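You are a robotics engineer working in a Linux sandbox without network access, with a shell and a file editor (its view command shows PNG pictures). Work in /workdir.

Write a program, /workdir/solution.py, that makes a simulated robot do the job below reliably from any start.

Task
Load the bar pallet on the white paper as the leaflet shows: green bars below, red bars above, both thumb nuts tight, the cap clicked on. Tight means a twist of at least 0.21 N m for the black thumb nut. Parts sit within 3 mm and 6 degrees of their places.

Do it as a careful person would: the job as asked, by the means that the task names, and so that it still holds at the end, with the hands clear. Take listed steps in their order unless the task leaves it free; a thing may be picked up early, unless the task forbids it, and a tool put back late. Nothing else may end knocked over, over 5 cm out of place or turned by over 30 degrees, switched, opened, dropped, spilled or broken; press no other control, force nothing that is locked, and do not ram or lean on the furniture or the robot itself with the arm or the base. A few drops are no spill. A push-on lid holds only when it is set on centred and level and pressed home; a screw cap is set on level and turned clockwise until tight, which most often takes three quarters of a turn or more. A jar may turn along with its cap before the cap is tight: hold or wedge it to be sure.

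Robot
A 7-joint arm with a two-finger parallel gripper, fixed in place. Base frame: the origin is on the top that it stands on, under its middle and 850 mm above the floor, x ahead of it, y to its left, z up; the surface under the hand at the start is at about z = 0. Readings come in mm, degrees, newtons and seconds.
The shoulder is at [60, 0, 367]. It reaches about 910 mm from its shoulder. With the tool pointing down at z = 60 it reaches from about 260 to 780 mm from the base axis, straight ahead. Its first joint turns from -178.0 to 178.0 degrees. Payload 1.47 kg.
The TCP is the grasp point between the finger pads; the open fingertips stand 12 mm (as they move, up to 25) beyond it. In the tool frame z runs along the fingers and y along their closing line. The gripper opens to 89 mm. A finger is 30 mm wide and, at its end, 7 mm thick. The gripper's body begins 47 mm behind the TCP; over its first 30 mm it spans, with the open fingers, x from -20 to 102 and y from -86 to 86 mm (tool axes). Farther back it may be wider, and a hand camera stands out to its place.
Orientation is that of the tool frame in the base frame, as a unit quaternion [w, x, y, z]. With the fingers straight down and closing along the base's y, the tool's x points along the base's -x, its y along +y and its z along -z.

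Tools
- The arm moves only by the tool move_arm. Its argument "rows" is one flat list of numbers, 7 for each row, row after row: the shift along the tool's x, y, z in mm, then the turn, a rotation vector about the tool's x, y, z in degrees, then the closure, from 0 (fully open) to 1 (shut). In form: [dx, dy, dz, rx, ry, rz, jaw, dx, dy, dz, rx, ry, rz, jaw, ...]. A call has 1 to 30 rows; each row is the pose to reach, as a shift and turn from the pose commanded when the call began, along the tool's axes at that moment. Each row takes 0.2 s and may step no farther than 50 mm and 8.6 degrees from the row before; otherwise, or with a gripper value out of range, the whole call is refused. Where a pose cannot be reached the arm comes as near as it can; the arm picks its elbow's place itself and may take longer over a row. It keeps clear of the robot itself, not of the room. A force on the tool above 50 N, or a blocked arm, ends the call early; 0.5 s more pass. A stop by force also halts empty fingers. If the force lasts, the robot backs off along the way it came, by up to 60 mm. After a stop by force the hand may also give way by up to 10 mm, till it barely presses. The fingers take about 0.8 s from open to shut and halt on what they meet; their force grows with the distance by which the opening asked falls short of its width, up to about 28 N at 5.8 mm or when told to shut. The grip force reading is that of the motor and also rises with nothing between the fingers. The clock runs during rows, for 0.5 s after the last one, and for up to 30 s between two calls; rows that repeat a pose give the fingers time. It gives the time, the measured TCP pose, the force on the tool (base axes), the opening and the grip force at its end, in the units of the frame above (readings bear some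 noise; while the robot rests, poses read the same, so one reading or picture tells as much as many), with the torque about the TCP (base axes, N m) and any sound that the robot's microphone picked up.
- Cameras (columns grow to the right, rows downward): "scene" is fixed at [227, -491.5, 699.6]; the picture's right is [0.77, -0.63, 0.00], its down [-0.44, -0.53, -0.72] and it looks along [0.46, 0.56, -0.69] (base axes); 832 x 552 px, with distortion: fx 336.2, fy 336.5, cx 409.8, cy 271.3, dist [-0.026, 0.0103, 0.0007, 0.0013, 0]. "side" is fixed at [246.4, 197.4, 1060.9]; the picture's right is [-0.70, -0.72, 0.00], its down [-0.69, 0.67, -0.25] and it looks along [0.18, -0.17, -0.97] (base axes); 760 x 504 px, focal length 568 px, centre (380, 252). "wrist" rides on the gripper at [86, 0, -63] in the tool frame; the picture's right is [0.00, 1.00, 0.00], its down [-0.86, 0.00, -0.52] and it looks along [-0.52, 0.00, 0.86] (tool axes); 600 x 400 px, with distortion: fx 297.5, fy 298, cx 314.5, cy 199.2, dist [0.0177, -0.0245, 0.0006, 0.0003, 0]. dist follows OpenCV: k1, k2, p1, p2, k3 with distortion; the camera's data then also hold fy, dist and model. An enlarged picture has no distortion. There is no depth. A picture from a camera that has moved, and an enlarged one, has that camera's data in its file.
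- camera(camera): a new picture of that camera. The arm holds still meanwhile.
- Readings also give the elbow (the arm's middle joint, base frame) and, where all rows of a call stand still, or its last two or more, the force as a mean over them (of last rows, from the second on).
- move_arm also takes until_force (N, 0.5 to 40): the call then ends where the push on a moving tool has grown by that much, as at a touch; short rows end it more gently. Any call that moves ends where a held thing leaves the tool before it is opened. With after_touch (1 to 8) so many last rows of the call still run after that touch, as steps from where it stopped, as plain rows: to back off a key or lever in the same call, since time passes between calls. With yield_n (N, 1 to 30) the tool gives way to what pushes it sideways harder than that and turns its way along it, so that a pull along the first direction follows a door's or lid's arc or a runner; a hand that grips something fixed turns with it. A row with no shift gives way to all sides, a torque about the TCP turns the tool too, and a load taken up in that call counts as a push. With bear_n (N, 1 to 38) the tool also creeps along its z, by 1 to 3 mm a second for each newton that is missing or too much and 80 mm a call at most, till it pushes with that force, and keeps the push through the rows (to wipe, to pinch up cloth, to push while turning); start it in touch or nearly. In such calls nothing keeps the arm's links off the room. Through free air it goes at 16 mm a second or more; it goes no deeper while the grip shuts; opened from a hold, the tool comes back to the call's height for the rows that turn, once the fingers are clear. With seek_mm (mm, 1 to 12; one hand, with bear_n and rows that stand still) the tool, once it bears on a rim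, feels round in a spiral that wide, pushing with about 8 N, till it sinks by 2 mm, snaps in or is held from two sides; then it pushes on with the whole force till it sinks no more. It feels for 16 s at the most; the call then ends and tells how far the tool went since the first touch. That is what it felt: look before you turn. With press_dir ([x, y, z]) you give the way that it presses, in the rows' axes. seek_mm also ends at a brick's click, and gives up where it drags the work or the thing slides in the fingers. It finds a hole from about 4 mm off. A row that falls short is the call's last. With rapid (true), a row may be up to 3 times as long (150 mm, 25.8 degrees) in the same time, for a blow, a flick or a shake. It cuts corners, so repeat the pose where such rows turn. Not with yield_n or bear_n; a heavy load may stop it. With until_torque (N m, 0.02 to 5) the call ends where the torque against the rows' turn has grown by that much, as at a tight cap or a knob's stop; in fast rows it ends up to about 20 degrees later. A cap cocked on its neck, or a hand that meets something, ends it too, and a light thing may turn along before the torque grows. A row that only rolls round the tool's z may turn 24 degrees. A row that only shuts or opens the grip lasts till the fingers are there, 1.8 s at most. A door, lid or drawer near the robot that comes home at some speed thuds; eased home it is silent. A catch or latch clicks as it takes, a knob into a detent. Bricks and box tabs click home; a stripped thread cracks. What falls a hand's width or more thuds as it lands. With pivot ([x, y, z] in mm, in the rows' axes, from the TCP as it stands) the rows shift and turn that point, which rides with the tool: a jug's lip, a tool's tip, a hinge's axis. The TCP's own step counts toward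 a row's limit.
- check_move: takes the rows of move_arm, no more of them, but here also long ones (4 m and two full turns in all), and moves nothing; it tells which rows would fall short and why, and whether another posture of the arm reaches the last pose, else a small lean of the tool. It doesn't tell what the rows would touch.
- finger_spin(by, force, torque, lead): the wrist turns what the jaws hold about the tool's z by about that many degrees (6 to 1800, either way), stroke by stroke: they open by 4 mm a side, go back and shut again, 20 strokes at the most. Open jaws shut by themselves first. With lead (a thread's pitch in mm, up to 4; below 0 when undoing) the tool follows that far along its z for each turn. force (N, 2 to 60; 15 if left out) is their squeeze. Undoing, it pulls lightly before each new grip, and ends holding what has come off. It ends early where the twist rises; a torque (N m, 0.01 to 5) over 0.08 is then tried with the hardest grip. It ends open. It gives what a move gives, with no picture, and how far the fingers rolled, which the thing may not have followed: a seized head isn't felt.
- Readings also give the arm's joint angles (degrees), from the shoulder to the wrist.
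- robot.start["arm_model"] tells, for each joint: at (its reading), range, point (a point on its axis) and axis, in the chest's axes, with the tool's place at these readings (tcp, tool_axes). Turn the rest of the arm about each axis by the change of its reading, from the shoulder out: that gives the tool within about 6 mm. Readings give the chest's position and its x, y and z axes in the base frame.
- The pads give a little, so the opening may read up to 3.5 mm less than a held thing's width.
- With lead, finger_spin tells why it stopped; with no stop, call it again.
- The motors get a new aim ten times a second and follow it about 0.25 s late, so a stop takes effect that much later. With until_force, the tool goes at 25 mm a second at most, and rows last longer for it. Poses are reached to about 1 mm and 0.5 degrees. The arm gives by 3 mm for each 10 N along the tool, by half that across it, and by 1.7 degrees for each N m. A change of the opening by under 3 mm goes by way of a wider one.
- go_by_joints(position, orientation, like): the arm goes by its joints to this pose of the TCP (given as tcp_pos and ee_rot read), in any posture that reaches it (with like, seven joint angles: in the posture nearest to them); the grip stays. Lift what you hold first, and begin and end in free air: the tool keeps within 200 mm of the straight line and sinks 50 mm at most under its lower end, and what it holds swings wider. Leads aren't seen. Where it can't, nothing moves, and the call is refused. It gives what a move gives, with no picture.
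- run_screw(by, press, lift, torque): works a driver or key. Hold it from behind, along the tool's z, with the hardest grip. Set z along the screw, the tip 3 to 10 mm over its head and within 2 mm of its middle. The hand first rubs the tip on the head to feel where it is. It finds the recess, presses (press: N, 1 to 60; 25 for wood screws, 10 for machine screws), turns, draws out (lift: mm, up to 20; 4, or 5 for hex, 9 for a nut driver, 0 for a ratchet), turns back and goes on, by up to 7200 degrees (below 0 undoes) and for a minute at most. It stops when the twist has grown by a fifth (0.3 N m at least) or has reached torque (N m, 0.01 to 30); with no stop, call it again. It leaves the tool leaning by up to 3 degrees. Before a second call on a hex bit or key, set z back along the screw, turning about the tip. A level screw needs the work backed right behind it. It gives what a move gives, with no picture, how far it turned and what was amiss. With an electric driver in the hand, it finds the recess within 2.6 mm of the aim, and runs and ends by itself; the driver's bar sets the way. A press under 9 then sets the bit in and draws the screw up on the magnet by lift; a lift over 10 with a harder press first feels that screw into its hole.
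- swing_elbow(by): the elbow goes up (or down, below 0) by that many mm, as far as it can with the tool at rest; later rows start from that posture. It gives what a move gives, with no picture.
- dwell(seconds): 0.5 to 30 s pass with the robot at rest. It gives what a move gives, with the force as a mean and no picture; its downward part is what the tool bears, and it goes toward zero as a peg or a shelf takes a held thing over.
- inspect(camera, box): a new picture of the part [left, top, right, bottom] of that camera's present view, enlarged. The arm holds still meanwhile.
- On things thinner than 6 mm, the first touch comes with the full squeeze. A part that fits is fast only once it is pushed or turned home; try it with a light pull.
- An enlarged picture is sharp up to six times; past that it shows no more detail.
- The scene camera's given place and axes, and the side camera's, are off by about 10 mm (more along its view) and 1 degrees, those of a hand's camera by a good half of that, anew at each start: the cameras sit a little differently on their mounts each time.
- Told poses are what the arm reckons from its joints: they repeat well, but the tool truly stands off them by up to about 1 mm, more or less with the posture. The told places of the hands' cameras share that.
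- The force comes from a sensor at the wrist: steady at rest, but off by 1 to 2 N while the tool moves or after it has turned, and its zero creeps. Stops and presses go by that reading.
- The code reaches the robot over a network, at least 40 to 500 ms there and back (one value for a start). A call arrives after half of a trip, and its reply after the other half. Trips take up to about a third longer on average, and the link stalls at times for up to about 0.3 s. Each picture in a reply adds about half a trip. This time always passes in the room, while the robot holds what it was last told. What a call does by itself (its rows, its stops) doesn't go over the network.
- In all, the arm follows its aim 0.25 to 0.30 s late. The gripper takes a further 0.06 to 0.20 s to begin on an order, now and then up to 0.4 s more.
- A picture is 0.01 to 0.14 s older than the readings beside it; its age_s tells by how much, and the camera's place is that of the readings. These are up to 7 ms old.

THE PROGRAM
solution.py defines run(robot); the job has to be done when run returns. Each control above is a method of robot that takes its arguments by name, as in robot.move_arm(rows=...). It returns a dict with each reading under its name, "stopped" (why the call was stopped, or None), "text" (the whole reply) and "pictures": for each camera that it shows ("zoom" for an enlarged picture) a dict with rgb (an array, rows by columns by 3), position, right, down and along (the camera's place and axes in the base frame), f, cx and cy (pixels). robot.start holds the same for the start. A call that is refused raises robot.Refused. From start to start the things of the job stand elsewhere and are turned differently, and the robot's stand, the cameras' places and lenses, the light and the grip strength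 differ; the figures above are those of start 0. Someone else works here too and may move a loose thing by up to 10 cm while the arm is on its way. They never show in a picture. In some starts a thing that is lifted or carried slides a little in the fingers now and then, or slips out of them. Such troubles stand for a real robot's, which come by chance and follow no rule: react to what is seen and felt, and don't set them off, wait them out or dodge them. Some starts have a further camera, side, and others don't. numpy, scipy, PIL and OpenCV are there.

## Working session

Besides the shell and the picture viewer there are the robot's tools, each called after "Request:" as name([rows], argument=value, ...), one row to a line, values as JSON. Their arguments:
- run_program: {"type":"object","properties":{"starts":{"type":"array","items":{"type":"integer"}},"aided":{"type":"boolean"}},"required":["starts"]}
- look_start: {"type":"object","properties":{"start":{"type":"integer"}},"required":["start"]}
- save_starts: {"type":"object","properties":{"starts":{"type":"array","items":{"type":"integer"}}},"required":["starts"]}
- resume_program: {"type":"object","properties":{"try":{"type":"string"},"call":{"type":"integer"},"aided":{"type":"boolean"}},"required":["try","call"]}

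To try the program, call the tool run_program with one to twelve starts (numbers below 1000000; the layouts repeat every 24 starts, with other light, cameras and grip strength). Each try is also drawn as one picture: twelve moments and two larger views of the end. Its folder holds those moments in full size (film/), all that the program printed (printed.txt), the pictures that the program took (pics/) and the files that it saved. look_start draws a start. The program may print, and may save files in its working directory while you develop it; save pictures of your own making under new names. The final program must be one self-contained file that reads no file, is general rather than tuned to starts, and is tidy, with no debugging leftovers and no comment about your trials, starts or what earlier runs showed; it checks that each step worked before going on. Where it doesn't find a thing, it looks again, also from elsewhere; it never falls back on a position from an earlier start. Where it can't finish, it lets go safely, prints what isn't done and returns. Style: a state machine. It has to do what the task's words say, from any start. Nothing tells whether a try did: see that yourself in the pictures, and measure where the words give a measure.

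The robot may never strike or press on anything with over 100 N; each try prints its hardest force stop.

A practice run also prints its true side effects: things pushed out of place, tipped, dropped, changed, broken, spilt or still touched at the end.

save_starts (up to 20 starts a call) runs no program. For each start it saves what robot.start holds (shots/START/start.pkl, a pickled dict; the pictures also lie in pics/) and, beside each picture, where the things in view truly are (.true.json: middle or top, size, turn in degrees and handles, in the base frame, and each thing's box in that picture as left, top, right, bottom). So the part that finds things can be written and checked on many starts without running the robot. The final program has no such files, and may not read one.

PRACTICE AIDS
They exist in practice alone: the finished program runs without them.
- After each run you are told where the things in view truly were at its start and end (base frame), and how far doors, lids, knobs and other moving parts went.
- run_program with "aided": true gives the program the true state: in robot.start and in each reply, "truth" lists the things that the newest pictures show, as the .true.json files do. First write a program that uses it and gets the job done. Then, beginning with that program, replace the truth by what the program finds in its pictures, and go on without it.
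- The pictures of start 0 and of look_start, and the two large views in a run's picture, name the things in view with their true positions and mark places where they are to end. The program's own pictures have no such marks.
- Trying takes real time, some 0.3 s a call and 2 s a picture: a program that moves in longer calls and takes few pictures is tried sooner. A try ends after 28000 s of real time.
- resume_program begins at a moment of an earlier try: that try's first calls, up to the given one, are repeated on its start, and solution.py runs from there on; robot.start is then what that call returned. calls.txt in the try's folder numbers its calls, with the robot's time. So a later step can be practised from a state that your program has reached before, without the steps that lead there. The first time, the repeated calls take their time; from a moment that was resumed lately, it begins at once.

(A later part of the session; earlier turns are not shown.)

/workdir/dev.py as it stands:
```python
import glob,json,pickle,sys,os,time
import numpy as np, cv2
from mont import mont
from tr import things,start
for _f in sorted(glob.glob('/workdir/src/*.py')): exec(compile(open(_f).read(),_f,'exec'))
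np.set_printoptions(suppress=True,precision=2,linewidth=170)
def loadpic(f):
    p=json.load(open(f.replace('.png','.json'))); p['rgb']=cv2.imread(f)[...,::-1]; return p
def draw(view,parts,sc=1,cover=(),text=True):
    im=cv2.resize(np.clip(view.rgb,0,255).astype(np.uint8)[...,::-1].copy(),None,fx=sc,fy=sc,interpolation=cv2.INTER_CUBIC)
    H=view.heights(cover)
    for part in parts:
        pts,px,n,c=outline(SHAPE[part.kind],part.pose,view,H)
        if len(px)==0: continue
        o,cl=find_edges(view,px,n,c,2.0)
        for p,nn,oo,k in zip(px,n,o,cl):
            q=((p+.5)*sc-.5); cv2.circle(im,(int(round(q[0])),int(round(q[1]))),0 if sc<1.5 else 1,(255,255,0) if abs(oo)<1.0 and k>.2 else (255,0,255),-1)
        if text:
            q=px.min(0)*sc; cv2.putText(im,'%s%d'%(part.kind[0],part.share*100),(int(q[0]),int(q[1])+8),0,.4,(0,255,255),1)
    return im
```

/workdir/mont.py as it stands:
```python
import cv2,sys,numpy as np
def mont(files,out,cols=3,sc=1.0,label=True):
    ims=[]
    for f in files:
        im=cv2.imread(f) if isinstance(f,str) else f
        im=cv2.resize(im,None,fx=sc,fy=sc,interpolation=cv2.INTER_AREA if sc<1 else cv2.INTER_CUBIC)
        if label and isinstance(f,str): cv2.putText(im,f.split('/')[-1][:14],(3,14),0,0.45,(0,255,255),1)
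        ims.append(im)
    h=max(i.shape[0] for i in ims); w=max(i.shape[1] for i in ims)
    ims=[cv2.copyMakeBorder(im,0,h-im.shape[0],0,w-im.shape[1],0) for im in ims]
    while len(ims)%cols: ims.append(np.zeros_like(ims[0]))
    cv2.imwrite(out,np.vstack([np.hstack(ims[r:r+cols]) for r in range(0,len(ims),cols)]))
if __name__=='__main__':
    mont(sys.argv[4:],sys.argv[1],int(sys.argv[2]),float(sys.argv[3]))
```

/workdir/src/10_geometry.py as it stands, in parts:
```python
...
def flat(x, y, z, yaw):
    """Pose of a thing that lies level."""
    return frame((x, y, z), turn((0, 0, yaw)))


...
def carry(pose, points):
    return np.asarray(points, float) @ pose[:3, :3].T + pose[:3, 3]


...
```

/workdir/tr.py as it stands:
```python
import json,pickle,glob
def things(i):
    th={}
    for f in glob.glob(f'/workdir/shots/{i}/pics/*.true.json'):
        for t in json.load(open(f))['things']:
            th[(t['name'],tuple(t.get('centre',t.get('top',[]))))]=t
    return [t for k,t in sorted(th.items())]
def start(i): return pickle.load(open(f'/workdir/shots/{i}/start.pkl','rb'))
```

```bash
cd /workdir && cat ex/e5.py; cat runs/009_start4/printed.txt | cut -c1-260; cat runs/009_start4/calls.txt | head -70
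```

```text
def run(robot):
    np.set_printoptions(suppress=True,precision=0,linewidth=170)
    a=Arm(robot); ch=a.chain
    G=hand_down([350,200,300],0); print(a.travel(G,next(ch.postures(G)))); a.grip(36)
    for p,yaw in (([205,170,150],0),([214,10,150],0),([214,10,150],90),([195,0,150],0),([200,-45,150],20),([275,0,150],0),([300,0,150],180),([181,-105,150],-45),([158,-144,150],-45)):
        G=hand_down(p,yaw); low=shifted(G,[0,0,-112])
        for ql in ch.postures(low):
            q=ch.solve(G,ql)
            if q is None: print(p,yaw,ql,'no top'); continue
            t=a.reading['t']; ok=a.travel(G,q)
            r=robot.check_move(rows=[float(v) for row in a.rows(low) for v in row])
            print(p,yaw,ql,q,ok,a.joints,round(a.reading['t']-t),r['text'][:130])
True
[205, 170, 150] 0 [ 50.  16.   0. 174.  -0. -10.  50.] [ 50. -29.   0. 178.   0.  31.  50.] True [ 49. -29.   1. 178.   1.  32.  49.] 2 every row is in reach
[205, 170, 150] 0 [  49.   25.    4.  147.  168.   -9. -116.] [ -11.    5.   64.  149.  171.  -30. -119.] True [ -12.    5.   64.  149.  171.  -29. -120.] 7 every row is in reach
[205, 170, 150] 0 [  50.   25.   -4.  147. -168.   -9. -145.] [ 110.    5.  -64.  149. -171.  -30. -142.] False [ 109.  -44.  -73.  164.  -64.   46. -168.] 10 would fall short: row 3, 4, 5, 6, 7, 8, 9, 10, 11, 12, 13, 14, 15 (row 3: joint 7 at its end (1 is at
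[214, 10, 150] 0 [  11.   19.    0.  160.  164.   -0. -152.] [  32.  -11.  -23.  162.  171.  -28. -164.] True [  36.  -11.  -27.  162.  169.  -28. -161.] 10 would fall short: row 4 (row 4: joint 1 at its end (1 is at the shoulder); short by 28.0 mm and 0.0 deg
[214, 10, 150] 0 [  -4.   19.   -0.  160. -164.   -0.  160.] [ -24.  -11.   24.  162. -171.  -28.  171.] True [ -55.  -16.   46.  164. -155.  -30.  149.] 13 would fall short: row 2, 3, 4 (row 2: joint 5, 7 at its end (1 is at the shoulder); short by 19.0 mm an
[214, 10, 150] 90 [ 11.  19.   0. 160. 164.  -0. 118.] [ 32. -11. -23. 162. 171. -28. 107.] True [ 30. -10. -23. 162. 172. -28. 105.] 12 would fall short: row 4 (row 4: joint 1, 7 at its end (1 is at the shoulder); short by 28.0 mm and 0.0 degrees; another pos
[214, 10, 150] 90 [  -4.   19.   -0.  160. -164.   -0.   70.] [ -24.  -11.   23.  162. -171.  -28.   81.] True [ -26.  -11.   25.  162. -170.  -28.   80.] 14 would fall short: row 2, 3, 4 (row 2: the arm would meet the robot's body; short by 22.0 mm and 0.0 de
[195, 0, 150] 0 [  10.   18.   -1.  164.  166.    2. -158.] [  22.  -14.  -17.  166.  171.  -28. -167.] True [  49.  -19.  -36.  168.  157.  -30. -146.] 13 would fall short: row 3, 4 (row 3: the arm would meet the robot's body; short by 7.0 mm and 0.0 degrees;
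[195, 0, 150] 0 [  -9.   18.    1.  164. -166.    2.  158.] [ -22.  -14.   17.  166. -171.  -28.  167.] True [ -50.  -19.   38.  168. -157.  -30.  145.] 12 would fall short: row 2, 3, 4 (row 2: the arm would meet the robot's body; short by 15.0 mm and 0.0 degr
[200, -45, 150] 20 [ -9.  19.  -0. 162. 165.   0. 166.] [  7. -12. -21. 164. 171. -28. 155.] True [  6. -12. -20. 164. 172. -28. 154.] 17 would fall short: row 2, 4 (row 2: joint 5 at its end (1 is at the shoulder); short by 17.0 mm and 0.0 degrees; another po
[200, -45, 150] 20 [ -26.   19.    0.  162. -165.    0.  119.] [ -43.  -12.   21.  164. -171.  -28.  129.] True [ -45.  -12.   22.  164. -170.  -28.  127.] 12 would fall short: row 2, 3, 4 (row 2: joint 5 at its end (1 is at the shoulder); short by 15.0 mm and
[275, 0, 150] 0 [  0.  15.   0. 176.  -0. -11.   0.] [-23. -35.  34. 178.  33.  37. -21.] False [ -4. -14.  -6. 166.  -4.  26. -15.] 7 every row is in reach
[275, 0, 150] 0 [  -0.   24.    4.  149.  168.   -8. -164.] [ -76.    4.   79.  150.  171.  -29. -169.] True [ -83.   26.   98.  155.  136.  -38. -126.] 8 every row is in reach
[275, 0, 150] 0 [   0.   24.   -4.  149. -168.   -8.  164.] [  76.    4.  -79.  150. -171.  -29.  169.] True [  83.   26.  -98.  155. -135.  -38.  125.] 11 every row is in reach
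[300, 0, 150] 180 [   2.   16.   -6.  171.  -12.   -7. -171.] [  12.  -25.  -16.  174.  -14.   30. -171.] False [ 46. -40. -61. 172. -58.  44.  21.] 4 every row is in reach
[300, 0, 150] 180 [ -1.  26.   4. 143. 170. -11.  12.] [-40.   7.  44. 145. 171. -30.  11.] True [-40.   6.  44. 145. 171. -30.  11.] 8 every row is in reach
[300, 0, 150] 180 [   1.   26.   -4.  143. -170.  -11.  -12.] [  40.    7.  -44.  145. -171.  -30.  -11.] True [  43.    7.  -47.  146. -170.  -30.  -13.] 13 every row is in reach
[181, -105, 150] -45 [ -34.   20.    1.  159.  164.   -1. -152.] [ -11.  -10.  -26.  161.  171.  -28. -163.] True [  -6.  -10.  -30.  161.  170.  -28. -162.] 13 would fall short: row 4 (row 4: joint 3 at its end (1 is at the shoulder); short by 8.0 mm and 0.0 
[181, -105, 150] -45 [ -48.   20.   -1.  159. -164.   -1.  160.] [ -72.  -10.   27.  161. -171.  -28.  171.] True [-106.  -18.   52.  163. -152.  -31.  146.] 13 would fall short: row 2, 3, 4 (row 2: the arm would meet the robot's body; short by 27.0 mm and 0.0
[158, -144, 150] -45 [ -51.   21.    2.  157.  164.   -3. -168.] [  -2.   -9.  -47.  159.  165.  -28. -171.] True [   1.  -10.  -50.  159.  164.  -29. -169.] 12 every row is in reach
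[158, -144, 150] -45 [ -60.   21.   -2.  157. -164.   -3.  146.] [ -94.   -7.   35.  158. -171.  -28.  157.] True [ -95.   -7.   36.  158. -171.  -28.  157.] 13 would fall short: row 1, 3, 4 (row 1: joint 5 at its end (1 is at the shoulder); short by 6.0 mm an
1 4.4 s go_by_joints
2 5.9 s move_arm
3 7.5 s go_by_joints
4 7.7 s check_move
5 9.9 s go_by_joints
6 11.1 s go_by_joints
7 14.7 s go_by_joints
8 14.8 s check_move
9 16.5 s go_by_joints
10 19.1 s go_by_joints
11 21.2 s go_by_joints
12 23.0 s go_by_joints
13 24.6 s go_by_joints
14 24.7 s check_move
15 27.2 s go_by_joints
16 29.0 s go_by_joints
17 30.4 s go_by_joints
18 34.1 s go_by_joints
19 34.2 s check_move
20 38.2 s go_by_joints
21 39.4 s go_by_joints
22 40.9 s go_by_joints
23 42.4 s go_by_joints
24 43.6 s go_by_joints
25 47.2 s go_by_joints
26 47.3 s check_move
27 51.0 s go_by_joints
28 52.5 s go_by_joints
29 54.5 s go_by_joints
30 58.7 s go_by_joints
31 58.9 s check_move
32 62.7 s go_by_joints
33 65.0 s go_by_joints
34 67.4 s go_by_joints
35 69.1 s go_by_joints
36 72.8 s go_by_joints
37 73.0 s check_move
38 76.7 s go_by_joints
39 77.9 s go_by_joints
40 79.5 s go_by_joints
41 81.0 s go_by_joints
42 82.3 s go_by_joints
43 85.6 s go_by_joints
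44 85.7 s check_move
45 89.3 s go_by_joints
46 90.5 s go_by_joints
47 92.0 s go_by_joints
48 93.4 s go_by_joints
49 94.6 s go_by_joints
50 98.0 s go_by_joints
51 98.1 s check_move
52 101.8 s go_by_joints
53 103.5 s go_by_joints
54 105.7 s go_by_joints
55 107.5 s go_by_joints
56 110.0 s go_by_joints
57 111.6 s go_by_joints
58 114.9 s go_by_joints
59 115.0 s check_move
60 119.3 s go_by_joints
61 121.7 s go_by_joints
62 123.3 s go_by_joints
63 126.8 s go_by_joints
64 127.0 s check_move
65 130.7 s go_by_joints
66 132.0 s go_by_joints
67 133.4 s go_by_joints
68 133.7 s check_move
69 136.1 s go_by_joints
70 137.1 s go_by_joints
```

View /workdir/runs/009_start4/film.png

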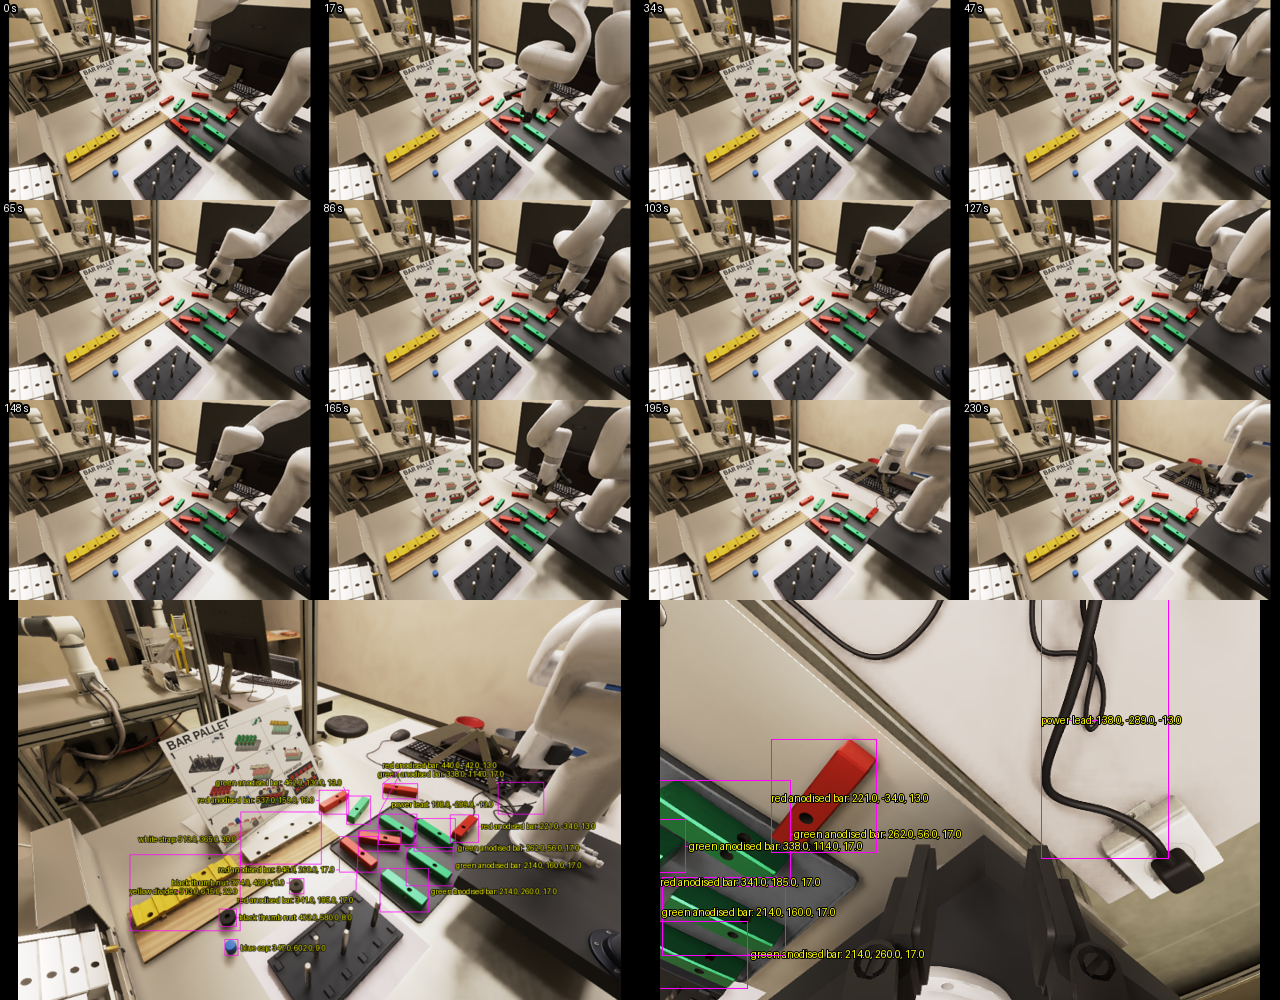

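```bash
cd /workdir
python3 - <<'EOF'
from tr import *
import json
for t in things(4): print({k:v for k,v in t.items() if k not in('box',)})
import collections
c=collections.Counter()
for i in range(24):
    for t in things(i): c[t['name']]+=1
print(c)
s=start(4); print(s.keys()); print(s['text'][:1500])
EOF
```

```text
{'name': 'black thumb nut', 'centre': [374.0, 428.0, 8.0], 'size': [32.0, 30.0, 16.0], 'yaw': -121.0, 'tilt': 0, 'foot_top_z': [0.0, 16.0]}
{'name': 'black thumb nut', 'centre': [403.0, 580.0, 8.0], 'size': [32.0, 30.0, 16.0], 'yaw': -131.0, 'tilt': 0, 'foot_top_z': [0.0, 16.0]}
{'name': 'blue cap', 'centre': [347.0, 602.0, 9.0], 'size': [20.0, 20.0, 18.0], 'yaw': -20.0, 'tilt': 0, 'foot_top_z': [0.0, 18.0]}
{'name': 'green anodised bar', 'centre': [214.0, 160.0, 17.0], 'size': [25.0, 105.0, 25.0], 'yaw': -90.0, 'tilt': 0, 'foot_top_z': [4.0, 29.0]}
{'name': 'green anodised bar', 'centre': [214.0, 260.0, 17.0], 'size': [25.0, 105.0, 25.0], 'yaw': -89.0, 'tilt': 0, 'foot_top_z': [4.0, 29.0]}
{'name': 'green anodised bar', 'centre': [262.0, 56.0, 17.0], 'size': [25.0, 105.0, 25.0], 'yaw': -94.0, 'tilt': 0, 'foot_top_z': [4.0, 29.0]}
{'name': 'green anodised bar', 'centre': [338.0, 114.0, 17.0], 'size': [25.0, 105.0, 25.0], 'yaw': -90.0, 'tilt': 0, 'foot_top_z': [4.0, 29.0]}
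{'name': 'green anodised bar', 'centre': [462.0, 130.0, 13.0], 'size': [25.0, 105.0, 25.0], 'yaw': -163.0, 'tilt': 0, 'foot_top_z': [0.0, 25.0]}
{'name': 'network lead', 'centre': [420.0, -174.0, 37.0], 'corners': [[566.0, -182.0, -10.0], [566.0, -182.0, -10.0], [298.0, -201.0, 114.0], [298.0, -221.0, 115.0]], 'top_z': 116.0}
{'name': 'red anodised bar', 'centre': [221.0, -34.0, 13.0], 'size': [25.0, 105.0, 25.0], 'yaw': -179.0, 'tilt': 0, 'foot_top_z': [0.0, 25.0]}
{'name': 'red anodised bar', 'centre': [341.0, 185.0, 17.0], 'size': [25.0, 105.0, 25.0], 'yaw': -54.0, 'tilt': 0, 'foot_top_z': [4.0, 29.0]}
{'name': 'red anodised bar', 'centre': [346.0, 260.0, 17.0], 'size': [25.0, 105.0, 25.0], 'yaw': -91.0, 'tilt': 0, 'foot_top_z': [4.0, 29.0]}
{'name': 'red anodised bar', 'centre': [440.0, -42.0, 13.0], 'size': [25.0, 105.0, 25.0], 'yaw': 124.0, 'tilt': 0, 'foot_top_z': [0.0, 25.0]}
{'name': 'red anodised bar', 'centre': [537.0, 159.0, 13.0], 'size': [25.0, 105.0, 25.0], 'yaw': 1.0, 'tilt': 0, 'foot_top_z': [0.0, 25.0]}
{'name': 'white strap', 'centre': [513.0, 365.0, 20.0], 'size': [220.0, 50.0, 8.0], 'yaw': -90.0, 'tilt': 0, 'foot_top_z': [16.0, 24.0]}
{'name': 'yellow divider', 'centre': [513.0, 615.0, 22.0], 'size': [220.0, 50.0, 11.0], 'yaw': -90.0, 'tilt': 0, 'foot_top_z': [16.0, 27.0]}
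Counter({'green anodised bar': 120, 'red anodised bar': 120, 'black thumb nut': 48, 'blue cap': 24, 'white strap': 24, 'yellow divider': 24, 'bar pallet': 10, 'bar tray': 5, 'desk computer': 4, 'pallet leaflet': 2, 'network lead': 2, 'strap board': 1})
dict_keys(['stopped', 'text', 't', 'tcp_pos', 'ee_rot', 'force', 'torque', 'opening', 'grip_force', 'joint angles', 'elbow', 'chest position', 'chest axes', 'pictures', 'arm_model'])
t: 0.0
tcp_pos: [461.2, 37.6, 268.4]
ee_rot: [0.001, 0.002, 1.0, 0.001]
force: [0.0, 0.0, 0.0]
torque: [0.0, 0.0, 0.0]
opening: 88.8
grip_force: 0.0
joint angles: [84.3, -32.5, -72.8, 134.3, -35.7, 61.5, -146.5]
elbow: [96.0, -148.9, 621.7]
chest position: [0.0, -0.2, 367.2]
chest axes: [[1.0, -0.0002, 0.0], [0.0002, 1.0, 0.0], [0.0, 0.0, 1.0]]
```

```bash
cd /workdir && cat > ex/map.py <<'EOF'
import sys; sys.path.insert(0,'/workdir')
from dev import *
ims=[]
S=0.3
def P(x,y): return (int(215-y*S+0),int(290-x*S))
for i in range(24):
    im=np.full((340,430,3),200,np.uint8)
    cv2.fillPoly(im,[np.array([P(-135,-130),P(140,-130),P(140,210),P(-135,210)])],(90,90,90))
    for r in (160,215,720): cv2.circle(im,P(60,0),int(r*S),(140,140,140),1)
    for t in things(i):
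        n=t['name']; c=t.get('centre',t.get('top'))
        col={'green':(0,150,0),'red a':(0,0,220),'black':(0,0,0),'blue ':(255,0,0),'white':(255,255,255),'yello':(0,220,255)}.get(n[:5],(120,0,120))
        if 'size' in t and 'yaw' in t:
            s=t['size']; T=flat(c[0],c[1],0,t['yaw']); q=carry(T,[(a*s[0]/2,b*s[1]/2,0) for a,b in((1,1),(1,-1),(-1,-1),(-1,1))])
            pts=np.array([P(*p[:2]) for p in q])
            if col==(120,0,120): cv2.polylines(im,[pts],True,col,1); cv2.putText(im,n[-8:],P(c[0],c[1]),0,.35,col,1)
            else: cv2.fillPoly(im,[pts],col)
        else: cv2.putText(im,n[:7],P(c[0],c[1]),0,.35,col,1)
    cv2.putText(im,str(i),(5,22),0,.8,(0,0,0),2)
    ims.append(im)
mont(ims[:12],'tmp/map0.png',4); mont(ims[12:],'tmp/map1.png',4)
for i in range(24):
    for t in things(i):
        if t['name'] in('desk computer','pallet leaflet','bar tray','strap board','bar pallet'): print(i,{k:v for k,v in t.items() if k not in('box',)})
EOF
python3 ex/map.py
```

```text
0 {'name': 'bar pallet', 'centre': [474.0, 166.0, 46.0], 'size': [226.0, 130.0, 92.0], 'yaw': -135.0, 'tilt': 0, 'foot_top_z': [0.0, 92.0]}
1 {'name': 'bar tray', 'centre': [280.0, -90.0, 5.0], 'size': [270.0, 270.0, 10.0], 'yaw': -90.0, 'tilt': 0, 'foot_top_z': [0.0, 10.0]}
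2 {'name': 'pallet leaflet', 'centre': [708.0, 347.0, 133.0], 'size': [420.0, 193.0, 265.0], 'yaw': -85.0, 'tilt': 0, 'foot_top_z': [0.0, 265.0]}
3 {'name': 'bar tray', 'centre': [280.0, -40.0, 5.0], 'size': [270.0, 270.0, 10.0], 'yaw': -90.0, 'tilt': 0, 'foot_top_z': [0.0, 10.0]}
5 {'name': 'bar pallet', 'centre': [474.0, 166.0, 46.0], 'size': [226.0, 130.0, 92.0], 'yaw': -135.0, 'tilt': 0, 'foot_top_z': [0.0, 92.0]}
6 {'name': 'bar pallet', 'centre': [335.0, 104.0, 49.0], 'size': [226.0, 130.0, 92.0], 'yaw': -48.0, 'tilt': 123, 'foot_top_z': [-37.0, 135.0]}
7 {'name': 'bar pallet', 'centre': [218.0, 352.0, 46.0], 'size': [226.0, 130.0, 92.0], 'yaw': -90.0, 'tilt': 0, 'foot_top_z': [0.0, 92.0]}
8 {'name': 'bar pallet', 'centre': [322.0, 115.0, 53.0], 'size': [226.0, 130.0, 92.0], 'yaw': -55.0, 'tilt': 123, 'foot_top_z': [-43.0, 150.0]}
9 {'name': 'bar pallet', 'centre': [452.0, -218.0, 46.0], 'size': [226.0, 130.0, 92.0], 'yaw': 180.0, 'tilt': 0, 'foot_top_z': [0.0, 92.0]}
10 {'name': 'desk computer', 'centre': [-225.0, -323.0, 224.0], 'size': [197.0, 710.0, 549.0], 'yaw': 180.0, 'tilt': 0, 'foot_top_z': [-50.0, 499.0]}
11 {'name': 'bar tray', 'centre': [312.0, -74.0, 5.0], 'size': [270.0, 270.0, 10.0], 'yaw': -134.0, 'tilt': 0, 'foot_top_z': [0.0, 10.0]}
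12 {'name': 'pallet leaflet', 'centre': [541.0, 459.0, 133.0], 'size': [420.0, 193.0, 265.0], 'yaw': -57.0, 'tilt': 0, 'foot_top_z': [0.0, 265.0]}
13 {'name': 'bar pallet', 'centre': [218.0, 452.0, 46.0], 'size': [226.0, 130.0, 92.0], 'yaw': -90.0, 'tilt': 0, 'foot_top_z': [0.0, 92.0]}
14 {'name': 'bar pallet', 'centre': [332.0, 24.0, 46.0], 'size': [226.0, 130.0, 92.0], 'yaw': -135.0, 'tilt': 0, 'foot_top_z': [0.0, 92.0]}
15 {'name': 'strap board', 'centre': [485.0, 290.0, 8.0], 'size': [490.0, 124.0, 16.0], 'yaw': -90.0, 'tilt': 0, 'foot_top_z': [0.0, 16.0]}
16 {'name': 'bar tray', 'centre': [413.0, -65.0, 5.0], 'size': [270.0, 270.0, 10.0], 'yaw': -45.0, 'tilt': 0, 'foot_top_z': [0.0, 10.0]}
17 {'name': 'desk computer', 'centre': [323.0, -325.0, 224.0], 'size': [197.0, 710.0, 549.0], 'yaw': -90.0, 'tilt': 0, 'foot_top_z': [-50.0, 499.0]}
18 {'name': 'desk computer', 'centre': [323.0, -425.0, 224.0], 'size': [197.0, 710.0, 549.0], 'yaw': -90.0, 'tilt': 0, 'foot_top_z': [-50.0, 499.0]}
20 {'name': 'desk computer', 'centre': [323.0, -225.0, 224.0], 'size': [197.0, 710.0, 549.0], 'yaw': -90.0, 'tilt': 0, 'foot_top_z': [-50.0, 499.0]}
21 {'name': 'bar pallet', 'centre': [318.0, 89.0, 53.0], 'size': [226.0, 130.0, 92.0], 'yaw': -36.0, 'tilt': 123, 'foot_top_z': [-43.0, 149.0]}
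22 {'name': 'bar pallet', 'centre': [452.0, -218.0, 46.0], 'size': [226.0, 130.0, 92.0], 'yaw': 180.0, 'tilt': 0, 'foot_top_z': [0.0, 92.0]}
23 {'name': 'bar tray', 'centre': [280.0, 160.0, 5.0], 'size': [270.0, 270.0, 10.0], 'yaw': -90.0, 'tilt': 0, 'foot_top_z': [0.0, 10.0]}
```

View /workdir/tmp/map0.png

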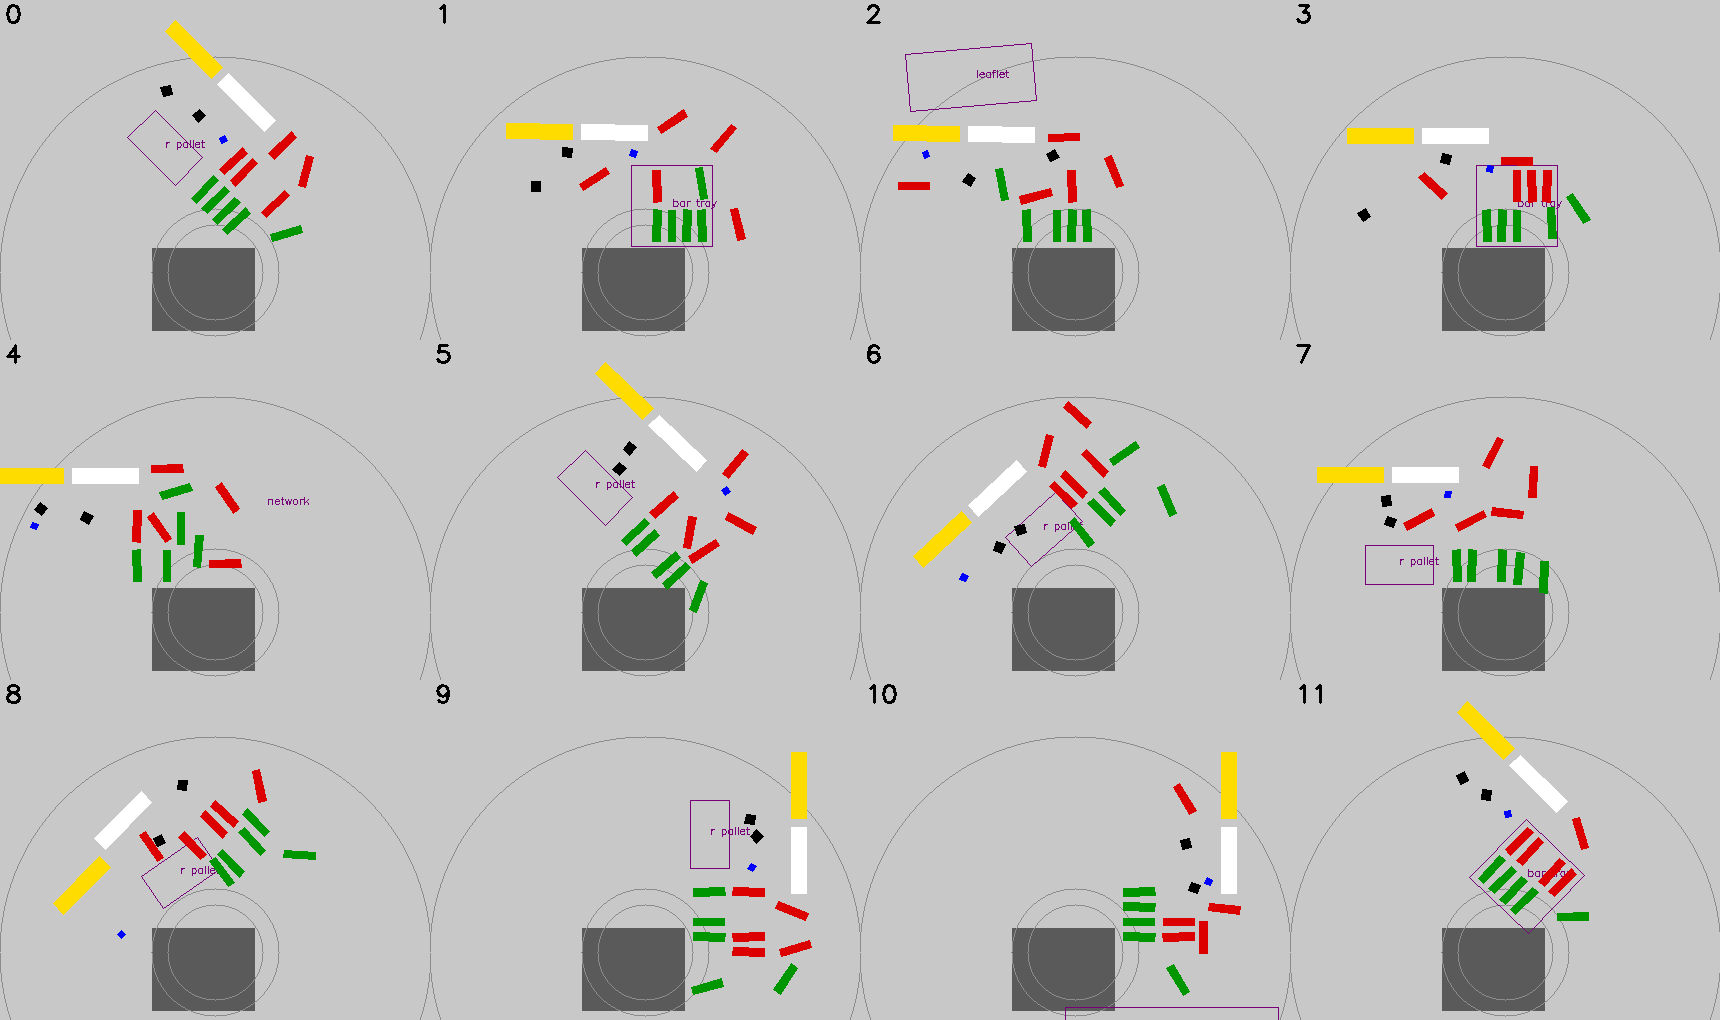

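View /workdir/tmp/map1.png

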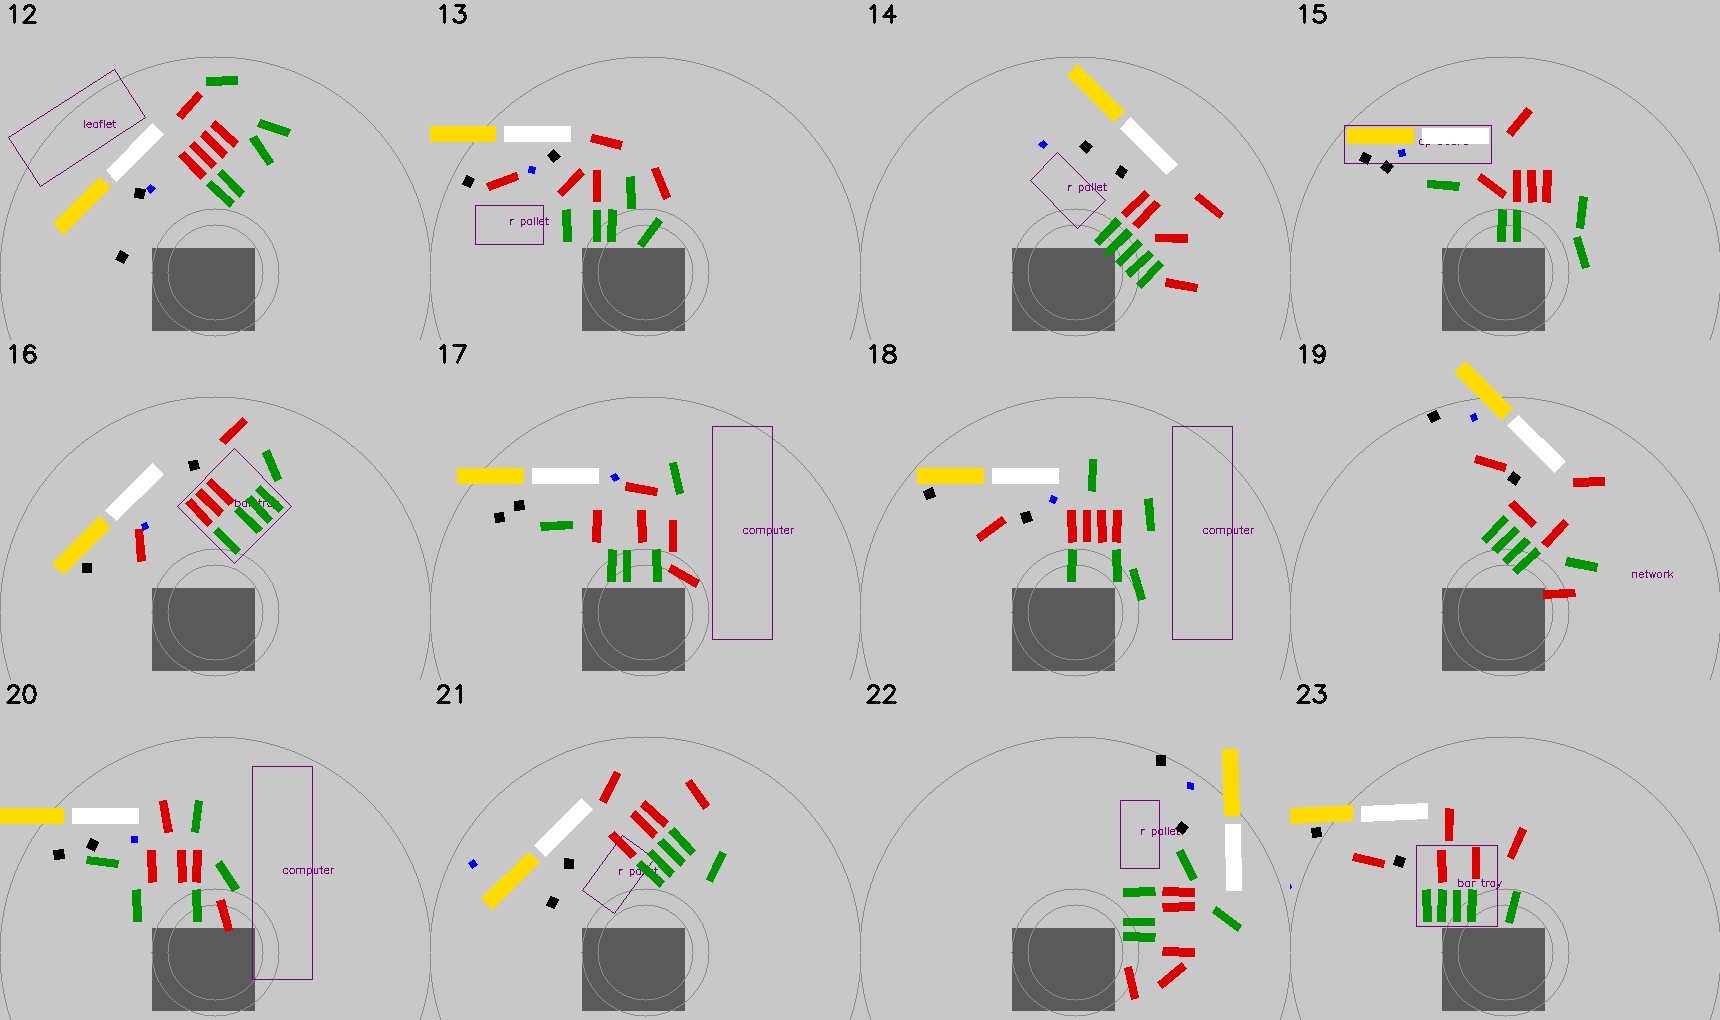

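```bash
cd /workdir && python3 - <<'EOF'
from dev import *
s=start(4); print(s['arm_model']['range'])
mont([f'shots/{i}/pics/000_scene.png' for i in (1,6,9,11,13,17,20,22,23)],'tmp/a.png',3,0.72)
for i in range(24):
    s=start(i); print(i,[(k,np.round(p['position']).tolist(),p['rgb'].shape[1],round(p['f'])) for k,p in s['pictures'].items() if k!='wrist'],s['pictures']['wrist']['rgb'].shape,round(s['pictures']['wrist']['f']),np.round(s['tcp_pos']))
EOF
```

```text
[[-175.0, 175.0], [-116.0, 118.0], [-175.0, 175.0], [-3.0, 181.0], [-175.0, 175.0], [-95.0, 178.0], [-175.0, 175.0]]
0 [('scene', [227.0, -492.0, 700.0], 832, 336), ('side', [246.0, 197.0, 1061.0], 760, 568)] (400, 600, 3) 298 [459.  56. 266.]
1 [('scene', [50.0, 640.0, 698.0], 832, 431), ('side', [333.0, 152.0, 1476.0], 760, 564)] (400, 600, 3) 298 [458. -68. 267.]
2 [('scene', [226.0, 497.0, 697.0], 832, 432), ('side', [148.0, 218.0, 1068.0], 760, 514)] (400, 600, 3) 298 [518. 130. 246.]
3 [('scene', [64.0, 627.0, 532.0], 832, 326), ('side', [173.0, 130.0, 1446.0], 760, 692)] (400, 600, 3) 298 [447. -36. 353.]
4 [('scene', [59.0, 642.0, 541.0], 832, 391), ('side', [-6.0, 285.0, 1407.0], 760, 692)] (400, 600, 3) 298 [461.  38. 268.]
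5 [('scene', [220.0, -489.0, 540.0], 832, 353), ('side', [531.0, 284.0, 1042.0], 760, 561)] (400, 600, 3) 298 [451. 285. 286.]
6 [('scene', [228.0, -491.0, 540.0], 832, 397), ('side', [675.0, 153.0, 1026.0], 760, 558)] (400, 600, 3) 298 [399.  37. 347.]
7 [('scene', [397.0, 642.0, 538.0], 832, 314), ('side', [223.0, -36.0, 1029.0], 760, 506)] (400, 600, 3) 298 [237. 298. 315.]
8 [('scene', [404.0, -491.0, 699.0], 832, 416), ('side', [404.0, 143.0, 1447.0], 760, 606)] (400, 600, 3) 298 [324. 317. 281.]
9 [('scene', [57.0, -644.0, 538.0], 832, 331), ('side', [356.0, -534.0, 1070.0], 760, 530)] (400, 600, 3) 298 [ 394. -260.  251.]
10 [('scene', [397.0, -640.0, 539.0], 832, 326), ('side', [283.0, -48.0, 1061.0], 760, 555)] (400, 600, 3) 298 [  67. -418.  345.]
11 [('scene', [223.0, 637.0, 704.0], 832, 402), ('side', [502.0, 338.0, 1054.0], 760, 692)] (400, 600, 3) 298 [460. -54. 314.]
12 [('scene', [398.0, -489.0, 700.0], 832, 329), ('side', [419.0, -63.0, 1076.0], 760, 618)] (400, 600, 3) 298 [388. 352. 274.]
13 [('scene', [392.0, 498.0, 538.0], 832, 291), ('side', [449.0, 307.0, 1081.0], 760, 439)] (400, 600, 3) 298 [260. 330. 304.]
14 [('scene', [221.0, -639.0, 540.0], 832, 406), ('side', [386.0, -254.0, 1084.0], 760, 522)] (400, 600, 3) 298 [458.  63. 291.]
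15 [('scene', [394.0, -490.0, 699.0], 832, 409), ('side', [91.0, 428.0, 1081.0], 760, 593)] (400, 600, 3) 298 [427. 174. 297.]
16 [('scene', [48.0, 492.0, 698.0], 832, 291), ('side', [372.0, -247.0, 1051.0], 760, 487)] (400, 600, 3) 298 [ 324. -211.  303.]
17 [('scene', [403.0, 640.0, 539.0], 832, 296), ('side', [689.0, 468.0, 1358.0], 760, 692)] (400, 600, 3) 298 [459. -62. 320.]
18 [('scene', [224.0, -494.0, 697.0], 832, 338), ('side', [153.0, 202.0, 1106.0], 760, 518)] (400, 600, 3) 298 [ 438. -286.  330.]
19 [('scene', [396.0, 489.0, 541.0], 832, 291), ('side', [250.0, 121.0, 1112.0], 760, 564)] (400, 600, 3) 298 [ 310. -312.  253.]
20 [('scene', [404.0, 488.0, 686.0], 832, 350), ('side', [137.0, 589.0, 1037.0], 760, 596)] (400, 600, 3) 298 [461. -45. 296.]
21 [('scene', [395.0, -492.0, 699.0], 832, 406), ('side', [480.0, -56.0, 1097.0], 760, 638)] (400, 600, 3) 298 [351. 291. 262.]
22 [('scene', [57.0, -642.0, 539.0], 832, 410), ('side', [525.0, -135.0, 1070.0], 760, 643)] (400, 600, 3) 298 [ 383. -312.  292.]
23 [('scene', [222.0, 643.0, 537.0], 832, 291), ('side', [75.0, 350.0, 1075.0], 760, 570)] (400, 600, 3) 298 [367. 274. 268.]
```

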